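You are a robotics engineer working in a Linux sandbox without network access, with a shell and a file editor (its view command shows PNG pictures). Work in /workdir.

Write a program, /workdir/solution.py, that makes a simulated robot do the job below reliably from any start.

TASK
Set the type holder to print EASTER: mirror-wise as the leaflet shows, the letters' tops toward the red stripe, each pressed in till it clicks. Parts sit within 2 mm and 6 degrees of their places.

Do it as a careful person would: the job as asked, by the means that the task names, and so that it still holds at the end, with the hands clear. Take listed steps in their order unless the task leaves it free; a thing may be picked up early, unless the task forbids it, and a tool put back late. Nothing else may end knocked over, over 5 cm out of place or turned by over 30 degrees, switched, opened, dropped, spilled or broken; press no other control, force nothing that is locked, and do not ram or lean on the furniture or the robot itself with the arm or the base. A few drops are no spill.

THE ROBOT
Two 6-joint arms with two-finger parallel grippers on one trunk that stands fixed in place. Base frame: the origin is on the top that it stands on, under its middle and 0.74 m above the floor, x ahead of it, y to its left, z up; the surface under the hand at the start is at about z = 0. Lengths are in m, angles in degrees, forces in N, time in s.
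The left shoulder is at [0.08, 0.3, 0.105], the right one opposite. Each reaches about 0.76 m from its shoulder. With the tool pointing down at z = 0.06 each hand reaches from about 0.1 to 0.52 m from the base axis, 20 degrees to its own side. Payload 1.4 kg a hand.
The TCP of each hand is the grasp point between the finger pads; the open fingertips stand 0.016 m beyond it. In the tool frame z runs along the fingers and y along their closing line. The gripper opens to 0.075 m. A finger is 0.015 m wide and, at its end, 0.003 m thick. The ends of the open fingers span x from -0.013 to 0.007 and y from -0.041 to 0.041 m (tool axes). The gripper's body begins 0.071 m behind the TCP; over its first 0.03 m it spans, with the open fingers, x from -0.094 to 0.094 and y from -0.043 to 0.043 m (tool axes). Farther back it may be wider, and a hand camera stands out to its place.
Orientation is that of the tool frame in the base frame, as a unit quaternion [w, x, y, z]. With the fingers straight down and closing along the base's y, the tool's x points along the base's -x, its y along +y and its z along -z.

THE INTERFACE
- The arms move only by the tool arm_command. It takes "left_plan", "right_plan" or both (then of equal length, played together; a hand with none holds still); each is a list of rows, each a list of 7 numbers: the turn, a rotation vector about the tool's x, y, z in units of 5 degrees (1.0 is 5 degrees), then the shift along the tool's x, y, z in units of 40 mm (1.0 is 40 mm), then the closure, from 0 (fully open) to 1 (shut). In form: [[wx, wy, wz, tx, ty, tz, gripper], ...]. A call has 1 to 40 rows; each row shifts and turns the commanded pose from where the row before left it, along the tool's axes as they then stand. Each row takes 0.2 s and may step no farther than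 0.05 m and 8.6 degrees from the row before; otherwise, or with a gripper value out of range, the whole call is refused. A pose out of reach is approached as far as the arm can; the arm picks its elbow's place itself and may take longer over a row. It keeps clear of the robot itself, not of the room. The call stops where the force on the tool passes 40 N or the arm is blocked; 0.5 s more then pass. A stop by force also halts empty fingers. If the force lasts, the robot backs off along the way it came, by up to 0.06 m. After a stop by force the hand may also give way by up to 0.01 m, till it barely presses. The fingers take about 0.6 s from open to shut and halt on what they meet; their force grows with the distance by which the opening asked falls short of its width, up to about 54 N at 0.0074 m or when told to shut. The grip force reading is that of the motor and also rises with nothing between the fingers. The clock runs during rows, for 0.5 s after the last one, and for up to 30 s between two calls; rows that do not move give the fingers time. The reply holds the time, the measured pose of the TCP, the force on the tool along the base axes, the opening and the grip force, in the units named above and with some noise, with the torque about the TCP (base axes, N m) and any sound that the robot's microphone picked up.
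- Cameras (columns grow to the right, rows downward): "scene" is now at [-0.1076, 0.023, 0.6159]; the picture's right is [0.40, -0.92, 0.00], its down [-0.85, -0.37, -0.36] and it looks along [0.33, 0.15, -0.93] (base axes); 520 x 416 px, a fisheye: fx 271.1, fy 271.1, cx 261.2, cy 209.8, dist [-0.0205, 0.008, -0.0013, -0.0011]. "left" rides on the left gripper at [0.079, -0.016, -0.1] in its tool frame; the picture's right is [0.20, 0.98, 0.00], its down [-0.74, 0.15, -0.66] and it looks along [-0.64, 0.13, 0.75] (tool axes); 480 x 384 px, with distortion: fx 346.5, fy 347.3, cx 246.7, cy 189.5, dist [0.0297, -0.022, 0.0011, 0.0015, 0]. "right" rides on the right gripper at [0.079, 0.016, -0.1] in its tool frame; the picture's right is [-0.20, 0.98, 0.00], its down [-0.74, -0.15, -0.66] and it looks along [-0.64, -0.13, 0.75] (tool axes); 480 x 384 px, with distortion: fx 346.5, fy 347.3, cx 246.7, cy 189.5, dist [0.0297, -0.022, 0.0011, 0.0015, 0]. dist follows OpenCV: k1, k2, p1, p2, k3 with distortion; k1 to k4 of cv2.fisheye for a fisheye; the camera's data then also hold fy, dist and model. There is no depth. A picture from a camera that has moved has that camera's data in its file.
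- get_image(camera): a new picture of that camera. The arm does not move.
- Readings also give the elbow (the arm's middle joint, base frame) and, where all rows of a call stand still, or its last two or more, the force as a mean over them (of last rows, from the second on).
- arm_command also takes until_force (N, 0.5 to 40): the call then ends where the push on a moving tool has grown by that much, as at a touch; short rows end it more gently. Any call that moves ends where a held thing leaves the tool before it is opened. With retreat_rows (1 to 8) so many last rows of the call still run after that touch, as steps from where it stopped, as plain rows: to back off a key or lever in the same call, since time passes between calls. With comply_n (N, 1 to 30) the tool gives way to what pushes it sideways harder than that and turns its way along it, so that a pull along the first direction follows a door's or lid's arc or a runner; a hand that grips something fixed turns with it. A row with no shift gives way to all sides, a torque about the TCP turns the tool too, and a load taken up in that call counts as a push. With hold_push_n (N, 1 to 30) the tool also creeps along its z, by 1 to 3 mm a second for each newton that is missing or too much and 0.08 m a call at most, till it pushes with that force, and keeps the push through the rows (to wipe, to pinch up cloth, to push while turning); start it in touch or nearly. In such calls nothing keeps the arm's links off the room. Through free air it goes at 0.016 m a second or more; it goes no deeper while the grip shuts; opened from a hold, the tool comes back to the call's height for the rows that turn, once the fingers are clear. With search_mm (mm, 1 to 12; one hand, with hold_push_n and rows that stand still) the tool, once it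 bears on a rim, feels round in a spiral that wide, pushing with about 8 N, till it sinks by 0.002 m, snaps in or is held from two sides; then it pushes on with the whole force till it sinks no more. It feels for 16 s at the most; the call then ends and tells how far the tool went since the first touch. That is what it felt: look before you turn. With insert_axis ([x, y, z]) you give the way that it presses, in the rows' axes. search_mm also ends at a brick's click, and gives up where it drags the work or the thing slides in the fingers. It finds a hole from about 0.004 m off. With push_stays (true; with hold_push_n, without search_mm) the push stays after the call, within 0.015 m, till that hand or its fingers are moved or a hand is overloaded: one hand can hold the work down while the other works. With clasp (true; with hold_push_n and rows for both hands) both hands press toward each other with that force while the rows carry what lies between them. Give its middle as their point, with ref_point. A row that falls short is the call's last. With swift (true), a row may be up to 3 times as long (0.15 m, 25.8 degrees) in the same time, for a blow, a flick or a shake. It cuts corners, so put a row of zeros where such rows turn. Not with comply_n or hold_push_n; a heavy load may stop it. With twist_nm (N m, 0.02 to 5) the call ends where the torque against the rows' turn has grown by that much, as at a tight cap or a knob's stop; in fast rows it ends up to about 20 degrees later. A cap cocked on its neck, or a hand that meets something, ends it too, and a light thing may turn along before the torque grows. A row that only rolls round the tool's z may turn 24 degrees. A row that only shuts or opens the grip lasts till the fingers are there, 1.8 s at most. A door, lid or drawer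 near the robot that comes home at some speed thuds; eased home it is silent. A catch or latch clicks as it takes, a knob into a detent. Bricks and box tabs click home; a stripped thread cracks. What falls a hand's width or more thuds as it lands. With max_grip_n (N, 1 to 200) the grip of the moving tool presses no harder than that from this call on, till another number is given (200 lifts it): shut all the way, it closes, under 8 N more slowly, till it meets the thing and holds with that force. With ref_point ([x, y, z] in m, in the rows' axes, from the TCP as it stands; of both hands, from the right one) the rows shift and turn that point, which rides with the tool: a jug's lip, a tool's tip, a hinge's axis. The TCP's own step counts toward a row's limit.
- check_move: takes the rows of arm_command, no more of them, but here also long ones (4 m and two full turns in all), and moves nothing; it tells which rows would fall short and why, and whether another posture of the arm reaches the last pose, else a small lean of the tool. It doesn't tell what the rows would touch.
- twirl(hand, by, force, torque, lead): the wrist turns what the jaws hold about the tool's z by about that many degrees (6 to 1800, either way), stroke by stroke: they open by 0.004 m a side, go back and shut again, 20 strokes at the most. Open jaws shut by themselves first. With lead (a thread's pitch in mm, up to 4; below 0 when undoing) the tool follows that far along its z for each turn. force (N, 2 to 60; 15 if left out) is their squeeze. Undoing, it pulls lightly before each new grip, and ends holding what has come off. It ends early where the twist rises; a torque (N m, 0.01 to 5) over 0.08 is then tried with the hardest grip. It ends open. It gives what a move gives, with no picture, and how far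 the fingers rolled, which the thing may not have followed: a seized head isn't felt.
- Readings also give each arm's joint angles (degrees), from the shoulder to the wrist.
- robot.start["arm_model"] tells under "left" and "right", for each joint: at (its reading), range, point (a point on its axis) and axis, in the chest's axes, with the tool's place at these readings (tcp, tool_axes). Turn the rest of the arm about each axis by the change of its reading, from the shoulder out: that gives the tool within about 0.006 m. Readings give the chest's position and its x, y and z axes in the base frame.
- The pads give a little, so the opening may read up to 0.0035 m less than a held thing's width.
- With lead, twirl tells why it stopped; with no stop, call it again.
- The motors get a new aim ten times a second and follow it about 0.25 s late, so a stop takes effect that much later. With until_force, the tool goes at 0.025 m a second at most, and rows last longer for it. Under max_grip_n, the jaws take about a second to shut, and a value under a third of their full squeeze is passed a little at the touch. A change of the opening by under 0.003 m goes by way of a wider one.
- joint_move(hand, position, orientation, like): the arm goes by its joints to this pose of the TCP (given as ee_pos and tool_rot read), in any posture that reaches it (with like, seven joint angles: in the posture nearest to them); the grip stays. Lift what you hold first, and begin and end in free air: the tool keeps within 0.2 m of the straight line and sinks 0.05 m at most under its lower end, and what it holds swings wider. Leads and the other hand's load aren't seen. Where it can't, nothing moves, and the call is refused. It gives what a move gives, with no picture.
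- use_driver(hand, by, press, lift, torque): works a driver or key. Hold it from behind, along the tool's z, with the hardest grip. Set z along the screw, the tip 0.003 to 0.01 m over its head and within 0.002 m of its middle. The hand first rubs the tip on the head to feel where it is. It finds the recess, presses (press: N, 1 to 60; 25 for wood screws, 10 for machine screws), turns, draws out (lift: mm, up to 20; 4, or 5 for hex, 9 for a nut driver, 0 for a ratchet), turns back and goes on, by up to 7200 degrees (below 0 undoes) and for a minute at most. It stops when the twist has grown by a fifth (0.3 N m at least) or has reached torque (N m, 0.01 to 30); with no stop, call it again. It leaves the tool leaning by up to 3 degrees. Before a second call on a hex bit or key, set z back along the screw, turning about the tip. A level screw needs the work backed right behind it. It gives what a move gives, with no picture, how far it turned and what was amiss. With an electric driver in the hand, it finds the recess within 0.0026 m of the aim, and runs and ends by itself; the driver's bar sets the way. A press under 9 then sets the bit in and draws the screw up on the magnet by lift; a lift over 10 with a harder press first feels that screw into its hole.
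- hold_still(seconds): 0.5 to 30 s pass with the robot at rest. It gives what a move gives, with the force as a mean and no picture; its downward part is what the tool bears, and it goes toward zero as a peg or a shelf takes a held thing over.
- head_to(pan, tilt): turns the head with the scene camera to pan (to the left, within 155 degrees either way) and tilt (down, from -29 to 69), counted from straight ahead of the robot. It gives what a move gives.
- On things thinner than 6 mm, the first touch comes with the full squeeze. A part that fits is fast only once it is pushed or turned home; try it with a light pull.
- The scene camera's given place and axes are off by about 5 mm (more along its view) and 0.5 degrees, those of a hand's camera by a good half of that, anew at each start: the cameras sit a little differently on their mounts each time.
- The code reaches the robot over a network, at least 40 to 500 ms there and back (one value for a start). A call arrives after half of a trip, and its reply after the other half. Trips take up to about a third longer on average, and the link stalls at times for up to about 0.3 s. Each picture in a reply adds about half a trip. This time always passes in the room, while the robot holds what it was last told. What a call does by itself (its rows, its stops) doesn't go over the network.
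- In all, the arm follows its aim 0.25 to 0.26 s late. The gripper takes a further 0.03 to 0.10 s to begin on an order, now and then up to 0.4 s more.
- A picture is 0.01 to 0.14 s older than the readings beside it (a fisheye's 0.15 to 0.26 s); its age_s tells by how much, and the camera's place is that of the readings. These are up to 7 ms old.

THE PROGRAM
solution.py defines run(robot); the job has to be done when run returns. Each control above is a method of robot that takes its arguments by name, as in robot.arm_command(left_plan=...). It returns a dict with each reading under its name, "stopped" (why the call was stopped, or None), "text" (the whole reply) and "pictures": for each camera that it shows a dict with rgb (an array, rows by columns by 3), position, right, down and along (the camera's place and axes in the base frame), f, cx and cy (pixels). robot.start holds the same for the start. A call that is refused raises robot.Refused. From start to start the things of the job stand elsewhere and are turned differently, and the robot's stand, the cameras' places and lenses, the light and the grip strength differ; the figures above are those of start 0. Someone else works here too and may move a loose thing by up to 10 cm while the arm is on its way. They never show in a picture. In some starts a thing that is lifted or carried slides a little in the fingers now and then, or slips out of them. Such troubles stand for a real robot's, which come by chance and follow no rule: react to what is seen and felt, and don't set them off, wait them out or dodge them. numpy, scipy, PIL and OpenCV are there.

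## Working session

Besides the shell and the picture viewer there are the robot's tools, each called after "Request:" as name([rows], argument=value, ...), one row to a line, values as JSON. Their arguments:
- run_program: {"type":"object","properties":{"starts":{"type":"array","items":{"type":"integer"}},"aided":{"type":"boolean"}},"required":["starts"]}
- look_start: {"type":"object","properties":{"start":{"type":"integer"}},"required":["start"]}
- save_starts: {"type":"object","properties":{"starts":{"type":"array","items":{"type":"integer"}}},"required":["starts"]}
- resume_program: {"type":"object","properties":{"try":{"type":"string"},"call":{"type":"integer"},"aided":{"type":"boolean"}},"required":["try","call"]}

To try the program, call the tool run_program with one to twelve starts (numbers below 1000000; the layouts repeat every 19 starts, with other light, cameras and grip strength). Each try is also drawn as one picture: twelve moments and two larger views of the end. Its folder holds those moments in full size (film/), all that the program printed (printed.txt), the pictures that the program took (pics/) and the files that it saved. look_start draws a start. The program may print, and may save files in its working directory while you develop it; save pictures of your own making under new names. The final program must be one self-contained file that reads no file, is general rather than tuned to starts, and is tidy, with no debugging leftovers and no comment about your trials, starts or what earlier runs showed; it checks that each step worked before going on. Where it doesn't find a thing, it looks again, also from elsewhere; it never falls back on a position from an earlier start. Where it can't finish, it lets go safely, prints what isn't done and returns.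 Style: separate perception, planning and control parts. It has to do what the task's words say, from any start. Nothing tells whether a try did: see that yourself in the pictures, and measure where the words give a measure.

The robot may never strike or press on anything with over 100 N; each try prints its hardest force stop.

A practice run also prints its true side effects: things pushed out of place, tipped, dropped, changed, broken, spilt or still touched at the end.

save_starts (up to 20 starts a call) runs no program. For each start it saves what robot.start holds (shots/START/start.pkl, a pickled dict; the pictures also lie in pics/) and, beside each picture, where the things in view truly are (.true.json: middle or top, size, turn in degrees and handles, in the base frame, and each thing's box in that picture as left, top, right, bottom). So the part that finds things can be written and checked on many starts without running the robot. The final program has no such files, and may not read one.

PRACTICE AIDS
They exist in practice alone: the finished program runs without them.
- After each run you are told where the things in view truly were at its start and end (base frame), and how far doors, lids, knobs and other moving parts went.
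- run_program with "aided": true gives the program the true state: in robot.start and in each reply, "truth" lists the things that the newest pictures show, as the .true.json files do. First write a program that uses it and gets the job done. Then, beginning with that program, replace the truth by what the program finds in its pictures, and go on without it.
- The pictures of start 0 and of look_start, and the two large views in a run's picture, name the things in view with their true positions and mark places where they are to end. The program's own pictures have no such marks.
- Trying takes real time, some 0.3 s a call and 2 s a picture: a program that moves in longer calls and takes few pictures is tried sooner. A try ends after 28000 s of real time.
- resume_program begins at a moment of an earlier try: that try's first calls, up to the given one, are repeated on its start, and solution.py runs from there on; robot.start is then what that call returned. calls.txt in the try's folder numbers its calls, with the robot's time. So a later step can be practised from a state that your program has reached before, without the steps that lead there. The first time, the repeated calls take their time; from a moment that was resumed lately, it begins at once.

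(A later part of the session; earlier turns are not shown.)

View /workdir/view/m.png

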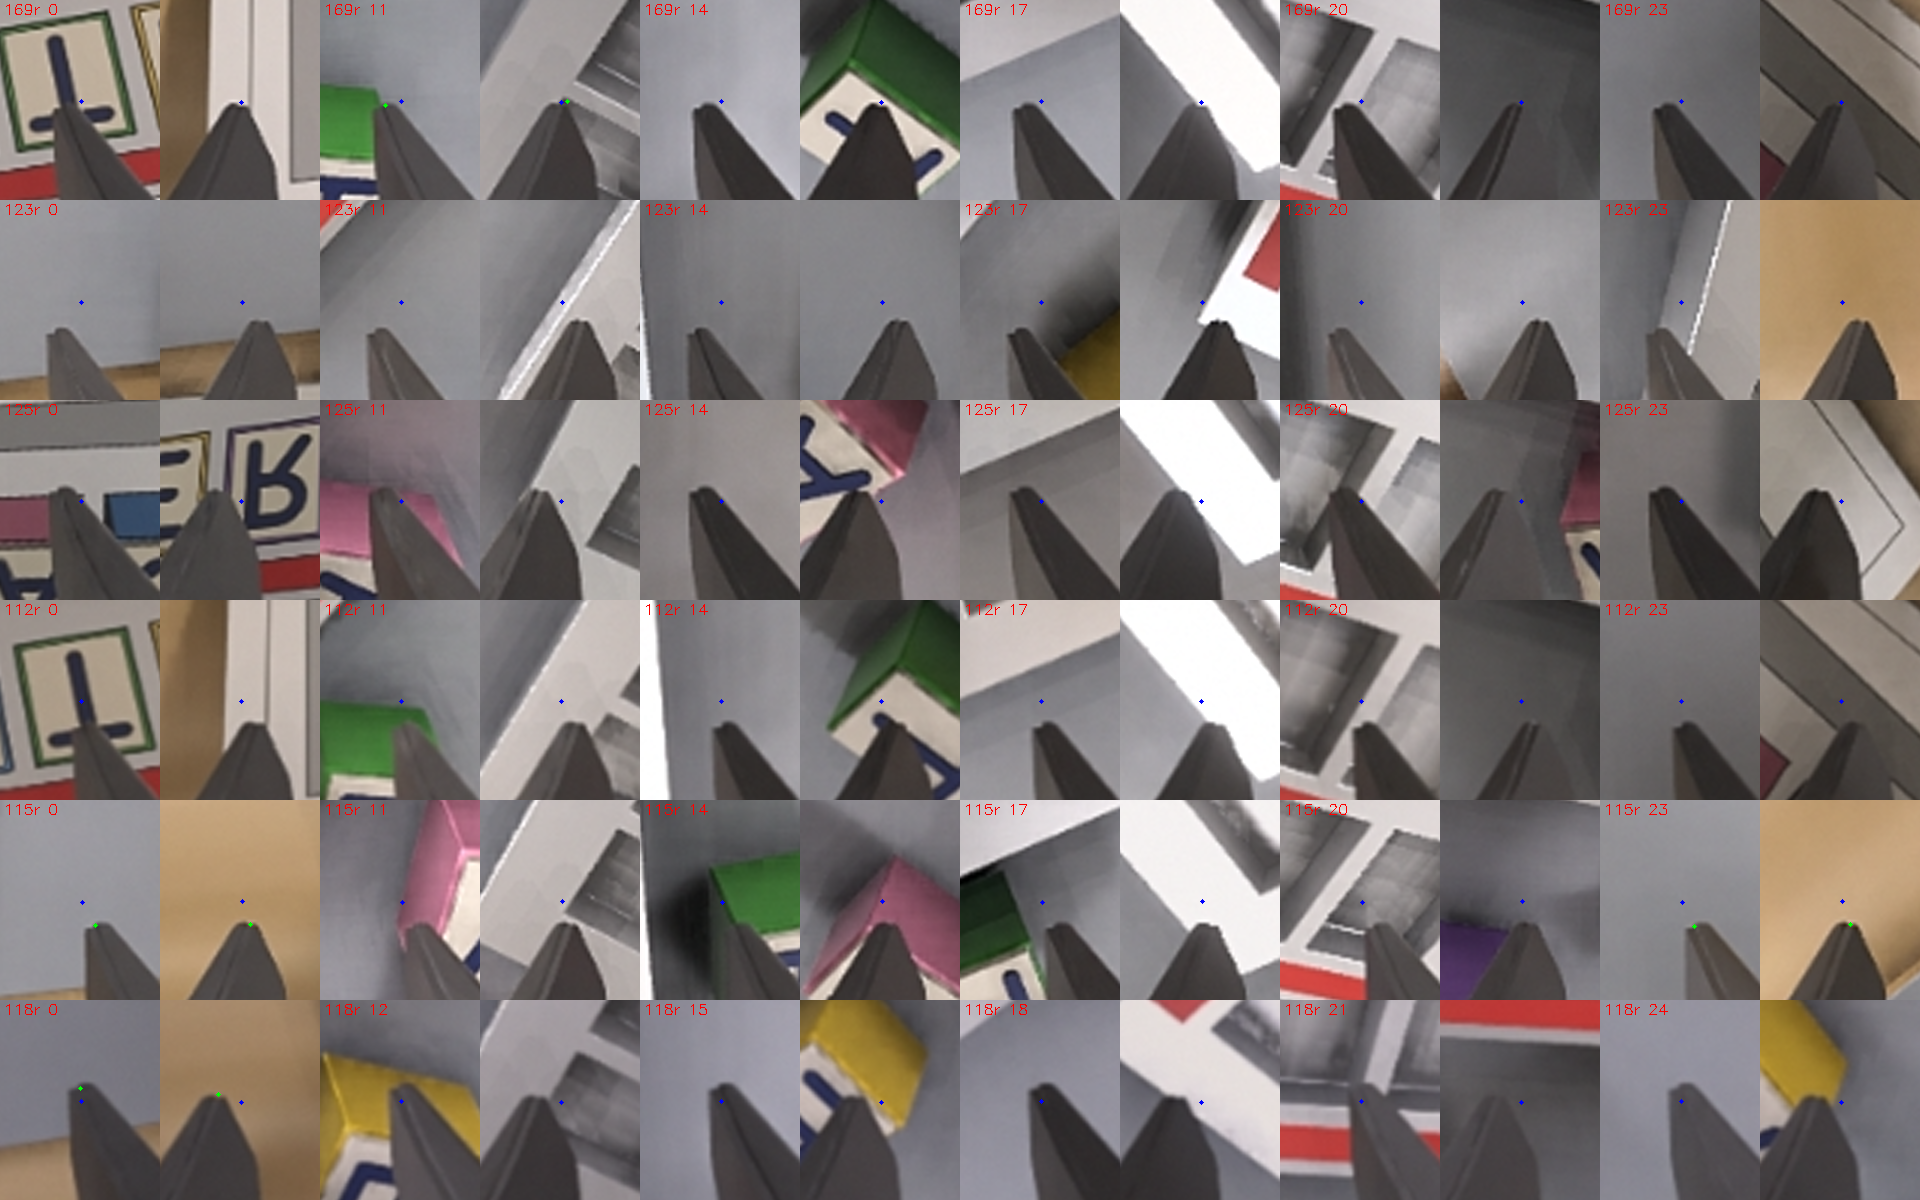

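```bash
cd /workdir; wc -l dev/p[0-9]_*.py; cat dev/build.sh; cat dev/p7_control.py
```

```text
   10 dev/p0_doc.py
  150 dev/p1_geometry.py
  327 dev/p2_models.py
  451 dev/p3_perception.py
  102 dev/p4_scene.py
   78 dev/p5_arm.py
  260 dev/p6_plan.py
  641 dev/p7_control.py
 2019 total
cd /workdir; python3 - "$@" <<'PY'
import sys,glob
parts=[open(f).read().strip('\n') for f in sorted(glob.glob('dev/p[0-9]_*.py'))]+[open('dev/'+a+'.py').read() for a in sys.argv[1:]]
s='\n\n\n'.join(parts).replace('"""\n\n\nimport','"""\n\nimport')+'\n'
compile(s,'solution.py','exec'); open('solution.py','w').write(s)
PY
# ======================================================================================
# Control.
# ======================================================================================

ROW_UNITS = np.r_[np.radians([5] * 3), [40 * MM] * 3]
MOST_ROWS = 40
BUMP_FORCE = 12  # N; ends a move near things
LIGHT_FORCE = 1.5  # N; keeps a block in touch and lets it slide


class Setback(Exception):
    """A step did not work out. The job goes on from a fresh look at the table."""


class Hand:
    """Moves one arm by true poses and looks through its camera."""

    def __init__(self, robot, side):
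        self.robot, self.side, self.reply = robot, side, robot.start
        chest = pose_of(np.array(robot.start["chest axes"]).T, robot.start["chest position"])
        self.arm = Arm(Kinematics(robot.start["arm_model"][side], chest),
                       inverse(self.reading) @ View(robot.start["pictures"][side]).read_pose)
        self.closure = 0.0
        self.white = USUAL_WHITE
        self.tool_sightings = []
        self.calibrated = False
        self.failed_calibrations = 0
        self.clicked = False
        self.load = None  # the block that it holds, with its pose in the camera's frame
        self.view_of(robot.start["pictures"][side])

    @property
    def reading(self):
        w, x, y, z = self.reply[self.side + "_tool_rot"]
        return pose_of(Rotation.from_quat([x, y, z, w]).as_matrix(), self.reply[self.side + "_ee_pos"])

    @property
    def opening(self):
        return self.reply[self.side + "_finger_gap"]

    @property
    def joints(self):
        return self.arm.kinematics.solve(self.reading)

    @property
    def camera(self):
        return self.arm.camera(self.joints)

    @property
    def tool(self):
        return self.arm.tool(self.joints)

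    @property
    def load_in_tool(self):
        return self.load and inverse(self.arm.tool_in_camera) @ self.load.pose

    def view_of(self, picture):
        """The first pictures with open fingers also tell where the tool is from the camera."""
        view = View(picture, self.white)
        if len(self.tool_sightings) < 5 and self.opening > FULL_OPENING - 3 * MM:
            tool = locate_tool(view, inverse(self.arm.mount), self.opening)
            if tool is not None:
                self.tool_sightings.append(tool[:3, 3])
                self.arm.tool_in_camera = pose_of(tool[:3, :3], np.median(self.tool_sightings, 0))
        hide_hand(view, self.arm.tool_in_camera, self.opening + 2 * MM)
        return view

    def look(self):
        reply = self.robot.get_image(camera=self.side)
        self.listen(reply)
        return self.view_of(reply["pictures"][self.side])

    def listen(self, reply):
        self.clicked |= any(sound in str(reply.get("heard")) for sound in ("snap", "click"))

    def measure_load(self, view):
        """Measures how the block sits in the fingers; tells whether it could."""
        seen = follow_block(view, self.load.letter, self.load.pose, self.arm.tool_in_camera[:3, 1])
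        if seen:
            self.load.pose = seen.pose
            self.load.read |= seen.read
        return bool(seen)

    def command(self, rows, **options):
        """Plays rows and tells why they were stopped, if they were."""
        self.reply = self.robot.arm_command(**{self.side + "_plan": rows}, **options)
        self.listen(self.reply)
        if self.load and self.opening < 1.5 * BLOCK_HALF.min():
            letter, self.load = self.load.letter, None
            raise Setback(f"the {letter} slipped out of the fingers")
        return self.reply["stopped"]

    def rows(self, postures):
        tools = self.arm.kinematics.forward(postures)
        twists = pose_twist(inverse(tools[:-1]) @ tools[1:]) / ROW_UNITS
        return [[*map(float, twist), self.closure] for twist in twists]

    def still(self, count):
        return [[0.0] * 6 + [self.closure]] * count

    def postures(self, *tools):
        postures = self.arm.joints(np.array(tools))
        if self.arm.kinematics.margin(postures).min() < -4:
            raise Setback(f"a place is out of the {self.side} arm's reach")
        return postures

    def move(self, tool, step=10 * MM, **options):
        """A short straight move. Tells why it was stopped, if it was."""
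        rows = self.rows(joint_path(self.arm, [self.joints, *self.postures(tool)], step))
        return self.command(rows[:MOST_ROWS - 1] + self.still(1), **options)

    def lift(self, up=Z):
        """Straight up to where the hand waits, or as far toward that as the arm reaches."""
        tools = shift(np.linspace(HOVER, 0, 5)[:, None] * up) @ self.tool
        reached = tools[self.arm.margin(tools) > -2]
        if len(reached):
            self.move(reached[0])

    def press(self, force, *tools):
        """Presses down, while the arm's aim takes the steps from one of these poses to the next."""
        down = unit(self.rows(self.postures(self.tool, shift(-3 * MM * Z) @ self.tool))[0][3:6])
        rows = self.rows(joint_path(self.arm, self.postures(*tools), 1.5 * MM)) if tools else self.still(7)
        self.command(rows[:MOST_ROWS - 3] + self.still(3), hold_push_n=force, insert_axis=down.tolist())

    def free_way(self, world, goals, opening):
        """Postures on a way to the first goal that the robot finds free, also on to the second; or None.

        The way comes in two parts: away from where the hand is, and on from there.
        """
        routes = plan_routes(self.arm, world, self.joints, goals[0], opening, self.load_in_tool)
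        for start, out, into, end in itertools.islice(routes, 4):
            parts = [joint_path(self.arm, leg, 32 * MM) for leg in ([start, out], [out, out, into, into, end])]
            path = np.concatenate(parts)
            samples = path[np.linspace(0, len(path) - 1, min(len(path), MOST_ROWS)).astype(int)]
            verdict = self.robot.check_move(**{self.side + "_plan": self.rows(np.r_[samples, goals[1:]])})
            if not verdict.get(self.side + " hand would fall short"):
                return parts
        return None

    def travel(self, world, tool, opening=None, onward=None):
        """Goes round all obstacles to a pose, if there is a way there and on to the pose onward."""
        goals = self.arm.joints(np.array([tool, tool if onward is None else onward]))
        if self.arm.kinematics.margin(goals).min() < 0:
            return False
        way = self.free_way(world, goals, max(self.opening, opening or 0))
        if way is None:
            return False
        away, across = way
        rows = self.rows(away)
        if opening is not None:
            self.closure = float(1 - opening / FULL_OPENING)
        rows += self.rows(across) + self.still(2)
        for first in range(0, len(rows), MOST_ROWS):
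            stopped = self.command(rows[first:first + MOST_ROWS])
            if stopped:
                raise Setback(stopped)
        if not is_near(self.tool, tool, 5 * MM, 3):
            self.move(tool)
        return True

    def swing_to(self, tool):
        """Leaves it to the robot to find a way out of a posture that no straight move gets the arm out of."""
        joints = self.postures(tool)[0]
        reading = self.arm.kinematics.forward(joints)
        x, y, z, w = Rotation.from_matrix(reading[:3, :3]).as_quat().tolist()
        self.reply = self.robot.joint_move(hand=self.side, position=reading[:3, 3].tolist(), orientation=[w, x, y, z],
                                           like=np.insert(joints, 2, 0).tolist())
        if not is_near(self.tool, tool, 25 * MM, 15):
            raise Setback(f"the {self.side} arm finds no way aside")

    def grip(self, opening):
        self.closure = float(1 - opening / FULL_OPENING)
        self.command(self.still(2))

    def let_go(self):
        self.load = None
        self.grip(min(self.opening + GRIP_SLACK, FULL_OPENING))
        self.lift()


class Lookout:
    """Keeps what is known of the table up to date, with the head and with one hand at a time."""

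    SEARCH_PLACES = box_grid([0.13, -0.36, 0.015], [0.39, 0.36, 0.015], (3, 5, 1))

    def __init__(self, robot):
        self.robot = robot
        self.hands = {side: Hand(robot, side) for side in ("right", "left")}
        self.hand = self.hands["right"]  # the one at work; the other is parked
        self.world = World()
        self.chooser = Chooser()
        self.white = USUAL_WHITE
        self.pan = None

    @property
    def arms(self):
        """The arms to work with: one that keeps failing to learn its errors leaves the work to the other."""
        fewest = min(hand.failed_calibrations for hand in self.hands.values())
        return {side: hand.arm for side, hand in self.hands.items()
                if hand.calibrated or hand.failed_calibrations < fewest + 2}

    def start_afresh(self):
        """Forgets the setbacks so far."""
        self.chooser.setbacks = 0
        for hand in self.hands.values():
            hand.failed_calibrations = 0

    def park(self, hand):
        pose, opening = park_pose(hand.arm), None if hand.load else FULL_OPENING
        if not is_near(hand.tool, pose, 25 * MM, 15) and not hand.travel(self.world, pose, opening):
            hand.lift()
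            if not hand.travel(self.world, pose, opening):
                hand.swing_to(pose)

    def use(self, side):
        """Sets a hand to work, with the other one out of its way."""
        if side != self.hand.side:
            self.park(self.hand)
            self.hand = self.hands[side]
        if not self.hand.calibrated and not self.calibrate(self.hand):
            self.hand.arm.unlearn()
            self.hand.failed_calibrations += 1
            raise Setback(f"the {side} hand can't find the holder from enough sides")
        return self.hand

    def scene_view(self, pan):
        if pan != self.pan:
            self.robot.head_to(pan=pan, tilt=60)
            self.robot.hold_still(seconds=0.5)
            self.pan = pan
        return View(self.robot.get_image(camera="scene")["pictures"]["scene"], self.white)

    def survey(self):
        """Parks the arms and finds all things anew in the scene picture."""
        world = self.world
        for hand in (self.hand, *self.hands.values()):
            self.park(hand)
        yaw = 0 if world.holder is None else angle_about(Z, X, world.holder[:3, 0])
        searches = [] if world.holder is None else [(0, 10)]
        for pan, spread in searches + [(0, 180), (-25, 180), (25, 180)]:
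            view = self.scene_view(pan)
            view.hidden |= leaflet_mask(view, view.read_pose, world)
            fit = find_holder(view, view.read_pose, yaw + np.arange(-spread, spread + 1, 5), world.filled)
            if shows_holder(fit):
                break
        else:
            raise Setback("the type holder is not to be seen")
        world.holder = levelled(view.read_pose @ fit.pose, HOLDER_TOP)
        self.white = white_point(view, fit.pose)
        view = self.scene_view(pan)
        world.board, world.leaflet = find_board(view, view.read_pose), find_leaflet(view, view.read_pose)
        world.blocks = spot_blocks(view, view.read_pose, world)

    def ranked_viewpoints(self, arms, pose, earlier, height):
        """Some good ways to see a thing, from elsewhere than earlier: (side, the tool's pose)."""
        options = []
        for side, arm in arms.items():
            tools, costs = viewpoints(arm, self.world, pose, height)
            costs = costs + novelty_cost(tools, earlier) + 0.4 * (side != self.hand.side) + 0.3 * (side == "left")
            costs += np.abs(arm.joints(tools) - self.hands[side].joints).max(-1, initial=0) / 500
            options += [(cost, side, tool) for cost, tool in zip(costs, tools)]
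        return self.chooser.ranked(options)[:40:3]

    def go_to_see(self, pose, earlier=(), height=CLOSE_UP):
        """Brings a hand to where it sees a thing, and gives that hand; or None."""
        for side, tool in self.ranked_viewpoints(self.arms, pose, earlier, height):
            if self.use(side).travel(self.world, tool, FULL_OPENING):
                return self.hand
        return None

    def calibrate(self, hand):
        """Shows a hand the holder from several sides, so that it learns where it truly is. Tells whether it did."""
        arm, holder, earlier = hand.arm, self.world.holder, []
        arm.unlearn()
        for along in (0, 30, -30, 0, 50, -50, 0):
            stops = self.ranked_viewpoints({hand.side: arm}, holder @ shift(along * MM * X), earlier, CLOSE_UP)
            if not any(hand.travel(self.world, tool, FULL_OPENING) for _, tool in stops):
                continue
            earlier.append(hand.tool)
            view = hand.look()
            fit = fit_holder(view, inverse(hand.camera) @ holder, (9 if arm.sightings else 18) * MM, self.world.filled)
            if shows_holder(fit):
                if arm.learn(hand.joints, holder, fit.pose) > 4:
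                    break
                hand.white = white_point(view, fit.pose)
                hand.calibrated = len(arm.sightings) == 4
            if hand.calibrated or len(earlier) > len(arm.sightings) + 1:
                break
        return hand.calibrated

    def inspect(self, pose, letter, patience):
        """The block of this letter near a pose, seen from so many sides that its letter shows; or None."""
        earlier, sightings, best = [], [], None
        while len(earlier) < (4 if best else patience) and not (best and best.read):
            hand = self.go_to_see(pose, earlier)
            if not hand:
                break
            earlier.append(hand.tool)
            view, place = hand.look(), pose[:3, 3]
            seen = blocks_in_view(view, hand.camera, self.world, place, 0.12)
            seen = [block for block in seen if block.quality > 1.45]
            for block in seen:
                self.world.note(block)
            mine = [block for block in seen if block.letter == letter]
            if mine:
                block = min(mine, key=lambda block: np.linalg.norm(block.place - place))
                if np.linalg.norm(block.place - place) > 15 * MM:
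                    sightings.clear()
                sightings.append((view, hand.camera))
                best = block if block.read else settle_stand(block, sightings)
                pose = best.pose
        if best:
            best.pose = rested(best.pose)
< truncated lines 330-338 >
..._of(blocks, sought):
            return by_nearness(block.pose for block in blocks if block.letter == sought)

        def likely_poses():
            return poses_of(self.world.blocks, letter) + poses_of(self.world.blocks, UNKNOWN)

        yield from ((pose, 2) for pose in likely_poses())
        self.survey()
        yield from ((pose, 3) for pose in likely_poses())
        for place in by_nearness(map(shift, filter(self.world.is_in_work_area, self.SEARCH_PLACES))):
            hand = self.go_to_see(place, height=OVERVIEW)
            for pose in poses_of(spot_blocks(hand.look(), hand.camera, self.world), letter) if hand else ():
                yield pose, 2

    def find(self, letter, near):
        """A loose block of this letter: where the scene picture has one, else anywhere on the table."""
        for pose, patience in self.hints(letter, near):
            block = self.inspect(pose, letter, patience)
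            if block:
                return block
        self.chooser.setbacks += 4
        raise Setback(f"no {letter} is to be seen")

    def inspect_neighbours(self, block):
        """Replaces the rough blocks next to this one by what a close look shows."""
        world = self.world
        for other in list(world.blocks):
            if other in world.blocks and not other.exact and level_distance(other.place, block.place) < 60 * MM:
                self.inspect(other.pose, other.letter, 2)
                world.blocks = [kept for kept in world.blocks if kept is not other]
        world.note(block)

    def track_block(self, block, may_turn=False):
        """Measures anew the block that the hand is about to take; tells whether it showed.

        A view of a plain face, or one from between the fingers, tells too little of how it is turned.
        """
        camera = self.hand.camera
        seen = follow_block(self.hand.look(), block.letter, inverse(camera) @ block.pose, Z @ camera[:3, :3])
        if not seen:
            return False
        pose = camera @ seen.pose
        if may_turn and seen.read:
            block.pose = rested(pose)
        elif is_near(pose, block.pose, 22 * MM, 15):
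            block.pose = pose_of(block.pose[:3, :3], pose[:3, 3])
        else:
            return False
        return True

    def sight_holder(self, view):
        """The holder's pose as the hand sees it now."""
        hand, world = self.hand, self.world
        covered = view.outline(apply(hand.load.pose, BLOCK_CORNERS), 4) if hand.load else 0
        fit = fit_holder(view, inverse(hand.camera) @ world.holder, 6 * MM, world.filled, covered)
        if not shows_holder(fit, expected=True) or is_off_by_a_slot(view, fit, world.filled, covered):
            raise Setback("the holder is not where it was")
        world.holder = levelled(hand.camera @ fit.pose, HOLDER_TOP)
        return hand.camera @ fit.pose

    def unseen_slots(self):
        """Reads the holder with a hand's camera. Gives the slots in which the right letter does not show."""
        unseen, earlier = set(range(len(WORD))), []
        for _ in range(4):
            place = np.mean([seated_pose(self.world.holder, slot)[:3, 3] for slot in unseen], 0)
            hand = self.go_to_see(shift(place), earlier)
            if not hand:
                break
            earlier.append(hand.tool)
            view = hand.look()
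            holder = inverse(hand.camera) @ self.sight_holder(view)
            unseen = {slot for slot in unseen if not shows_letter(view, WORD[slot], seated_pose(holder, slot))}
            if not unseen & self.world.filled:
                break
        return unseen


class Insertion:
    """Sets the block in the hand, which waits over its slot, into that slot.

    The arm is too soft to meet the slot's play. So the block leans, lands with one corner well
    inside the slot, and slides till that corner lies against both walls; then it stands up.
    """

    AT_WALL = -0.6 * MM
    LONGEST_STROKE = 18 * MM

    def __init__(self, lookout, seat):
        self.lookout, self.hand, self.letter = lookout, lookout.hand, lookout.hand.load.letter
        self.seat, self.seat_in_holder = seat, inverse(lookout.world.holder) @ seat

    def tool_for(self, pose):
        """The tool's pose for a pose of the block in the frame of its seat."""
        return self.seat @ pose @ inverse(self.hand.load_in_tool)

    def measure(self, view):
        """The block's pose in the frame of its seat."""
        self.seat = self.lookout.sight_holder(view) @ self.seat_in_holder
        return inverse(self.seat) @ self.hand.camera @ self.hand.load.pose

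    def steer(self, pose, tolerance):
        """Brings the block to a pose in the air; tells whether it came near without a touch."""
        for _ in range(4):
            if self.hand.move(self.tool_for(pose), until_force=BUMP_FORCE):
                return False
            view = self.hand.look()
            if pose[2, 3] > HOVER - 2 * MM and not self.hand.measure_load(view):
                raise Setback(f"the {self.letter} does not show well in the fingers")
            reached = self.measure(view)
            if is_near(reached, pose, tolerance, 2):
                break
        return face_match(view, self.letter, self.hand.load.pose) > 0.65 and is_near(reached, pose, 2.5 * tolerance, 4)

    def slide_in(self, corner):
        """From the landing pose on till the block stands upright, with a light push all the way."""
        hand, aim = self.hand, LANDING
        hand.press(LIGHT_FORCE)
        for _ in range(6):
            view = hand.look()
            if hand.clicked:
                break
            offset = corner_offset(corner, self.measure(view))
            short = offset[:2] < self.AT_WALL
            if offset[2] < SLOT_DEPTH / 4 or not short.any():
                break
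            stroke = np.r_[np.where(short, 3 * MM - offset[:2], -0.15 * aim[:2]), 0]
            before, aim = aim, np.minimum(aim + stroke, self.LONGEST_STROKE)
            hand.press(LIGHT_FORCE, *(self.tool_for(leaning(corner, at)) for at in (before, aim)))
        stages = ((aim, 1), (aim * [0.4, 0.4, 1], 0), (aim * Z, 0))
        hand.press(LIGHT_FORCE, *(self.tool_for(leaning(corner, *stage)) for stage in stages))

    def press_home(self):
        """Tells whether the block is down in its slot; it is pressed there till it clicks."""
        hand = self.hand
        hand.press(10)
        is_down = hand.clicked or self.measure(hand.look())[2, 3] < SLOT_DEPTH / 2
        if is_down and not hand.clicked:
            hand.press(20)
        hand.press(LIGHT_FORCE)
        if is_down and not hand.clicked:
            # The fingertips may stand on the holder, so they take the block higher up.
            hand.grip(hand.opening + GRIP_SLACK / 2)
            hand.move(shift(6 * MM * Z) @ hand.tool)
            hand.grip(0)
            hand.press(25)
            hand.press(LIGHT_FORCE)
        return is_down

    def run(self):
        hand = self.hand
        corners = entry_corners(hand.arm, self.lookout.world, self.seat, hand.load_in_tool)[:2]
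        hand.clicked = False
        for corner in 2 * corners:
            if (self.steer(leaning(corner, LANDING * [1, 1, 0] + HOVER * Z), 3 * MM)
                    and self.steer(leaning(corner, LANDING), 1.6 * MM)):
                self.slide_in(corner)
                if self.press_home():
                    return
            hand.move(shift(self.seat[2, 3] * Z + HOVER * Z - (hand.camera @ hand.load.pose)[2, 3] * Z) @ hand.tool)
        raise Setback(f"the {self.letter} does not find its slot")


class Job:
    """Sets the word, letter by letter."""

    STEPS_PER_LETTER = 16
    SETBACKS_PER_LETTER = 9

    def __init__(self, robot):
        self.troubles = (Setback, robot.Refused)
        self.lookout = Lookout(robot)
        self.world, self.chooser = self.lookout.world, self.lookout.chooser
        self.unclicked = set()

    def planner(self, slot, place, block=None):
        return Planner(self.world, self.lookout.arms, WORD[slot], slot, place, block)

    def hover_over(self, block, slot):
        """Brings a hand over a block. Gives the tool's pose in the block's frame and the way up."""
        grasps = self.planner(slot, block.place, block).grasps(block)
        if not grasps:
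            self.lookout.inspect_neighbours(block)
            grasps = self.planner(slot, block.place, block).grasps(block)
        for side, grasp, up in self.chooser.ranked(grasps)[:24]:
            opening, tool = grip_width(inverse(grasp)) + GRIP_SLACK, block.pose @ grasp
            if self.lookout.use(side).travel(self.world, shift(HOVER * up) @ tool, opening, onward=tool):
                return grasp, up
        raise Setback(f"no hand can take the {block.letter}")

    def approach(self, block, slot):
        """As hover_over, and once more if the block looks different from there."""
        for _ in range(2):
            grasp, up = self.hover_over(block, slot)
            expected = block.pose
            if not self.lookout.track_block(block, may_turn=True):
                break
            if is_near(block.pose, expected, 14 * MM, 8):
                return grasp, up
        raise Setback(f"the {block.letter} is not where it was")

    def pick(self, block, slot):
        """Takes a block, steering the fingers by what the hand's camera sees of it."""
        grasp, up = self.approach(block, slot)
        hand, width = self.lookout.hand, grip_width(inverse(grasp))
        for height, tolerance in ((HOVER, 5 * MM), (0, 2.5 * MM)):
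            for _ in range(3):
                tool = shift(height * up) @ block.pose @ grasp
                if is_near(hand.tool, tool, tolerance, 3):
                    break
                if hand.move(tool, until_force=BUMP_FORCE):
                    raise Setback(f"the fingers met something on their way to the {block.letter}")
                if not self.lookout.track_block(block) and height:
                    raise Setback(f"the {block.letter} is not where it was")
        hand.grip(0)
        if not -4.5 * MM < hand.opening - width < 2.5 * MM:
            hand.grip(width + GRIP_SLACK)
            raise Setback(f"the fingers did not close on the {block.letter}")
        self.world.blocks.remove(block)
        hand.load = Block(block.letter, inverse(hand.camera) @ block.pose, True, block.read)
        hand.lift(up)

    def deliver(self, slot, may_seat):
        """Takes the block in the hand to its slot, or to where it is best taken anew."""
        hand = self.lookout.hand
        may_seat = hand.measure_load(hand.look()) and hand.load.read and may_seat
        load = hand.load_in_tool
        options = self.chooser.ranked(self.planner(slot, hand.tool[:3, 3]).destinations(hand.side, load))
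        for pose, is_seat in [option for option in options if may_seat or not option[1]][:10]:
            if hand.travel(self.world, shift(HOVER * Z) @ pose @ inverse(load), onward=pose @ inverse(load)):
                return self.seat(hand, slot, pose) if is_seat else self.put_down(hand, pose)
        raise Setback(f"the {hand.load.letter} can't be brought anywhere")

    def put_down(self, hand, pose):
        """Lowers the block till it touches and lets go, if the spot is still free."""
        view, letter = hand.look(), hand.load.letter
        hand.measure_load(view)
        view.hidden |= view.outline(apply(hand.load.pose, BLOCK_CORNERS), 6)
        if blocks_in_view(view, hand.camera, self.world, pose[:3, 3], 35 * MM):
            raise Setback(f"a block lies where the {letter} was to be put")
        tool = pose @ inverse(hand.load_in_tool)
        if not hand.move(shift(7 * MM * Z) @ tool, until_force=BUMP_FORCE):
            hand.move(shift(-5 * MM * Z) @ tool, 1.5 * MM, until_force=4)
        elif (hand.tool - tool)[2, 3] > 9 * MM:
            raise Setback(f"something is in the way of the {letter}")
        self.world.note(Block(letter, pose))
        hand.let_go()

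    def seat(self, hand, slot, pose):
        Insertion(self.lookout, pose).run()
        self.world.filled.add(slot)
        if not hand.clicked:
            self.unclicked.add(slot)
        hand.let_go()

    def set_letter(self, slot):
        """Works at one slot till it is filled or the steps are used up."""
        lookout, letter = self.lookout, WORD[slot]
        near, stale, failures = None, True, 0
        lookout.start_afresh()
        for _ in range(self.STEPS_PER_LETTER):
            try:
                if stale:
                    lookout.survey()
                    stale = False
                if not lookout.hand.load:
                    self.pick(lookout.find(letter, self.world.holder[:3, 3] if near is None else near), slot)
                    failures = 0
                self.deliver(slot, may_seat=failures < 2)
                near = lookout.hand.tool[:3, 3]
            except self.troubles as trouble:
                print(f"Setback with the {letter}: {trouble}")
                stale, failures = True, failures + 1
                self.chooser.setbacks += 1
            if slot in self.world.filled or self.chooser.setbacks >= self.SETBACKS_PER_LETTER:
                break
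        if lookout.hand.load:
            self.attempt(self.give_up, slot)

    def give_up(self, slot):
        """Leaves the hand empty: the block goes to a free spot, or else straight down till it touches."""
        hand = self.lookout.hand
        self.attempt(self.deliver, slot, False)
        if hand.load:
            hand.move(shift(-hand.tool[2, 3] * Z) @ hand.tool, 4 * MM, until_force=6)
            hand.let_go()

    def attempt(self, step, *arguments):
        """The result of a step, or None after a setback."""
        try:
            return step(*arguments)
        except self.troubles as trouble:
            print(f"Setback: {trouble}")
            return None

    def proofread(self):
        """The slots in which the right letter was not seen."""
        unseen = self.attempt(self.lookout.unseen_slots)
        if unseen is None:
            self.attempt(self.lookout.survey)
            unseen = self.attempt(self.lookout.unseen_slots)
        return self.world.filled if unseen is None else unseen

    def run(self):
        slots = range(len(WORD))
        for slot in [*slots, *slots]:
            if slot not in self.world.filled:
                self.set_letter(slot)
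        unseen = self.proofread()
        self.attempt(self.lookout.park, self.lookout.hand)
        faults = {"not set": set(slots) - self.world.filled, "no click was heard": self.unclicked,
                  "not seen in its slot": self.world.filled & unseen}
        for fault, faulty in faults.items():
            for slot in sorted(faulty):
                print(f"Not done: letter {slot + 1} ({WORD[slot]}), {fault}.")
        if not any(faults.values()):
            print(f"{WORD} is set: each letter clicked in and was seen in its slot.")


def run(robot):
    Job(robot).run()
```

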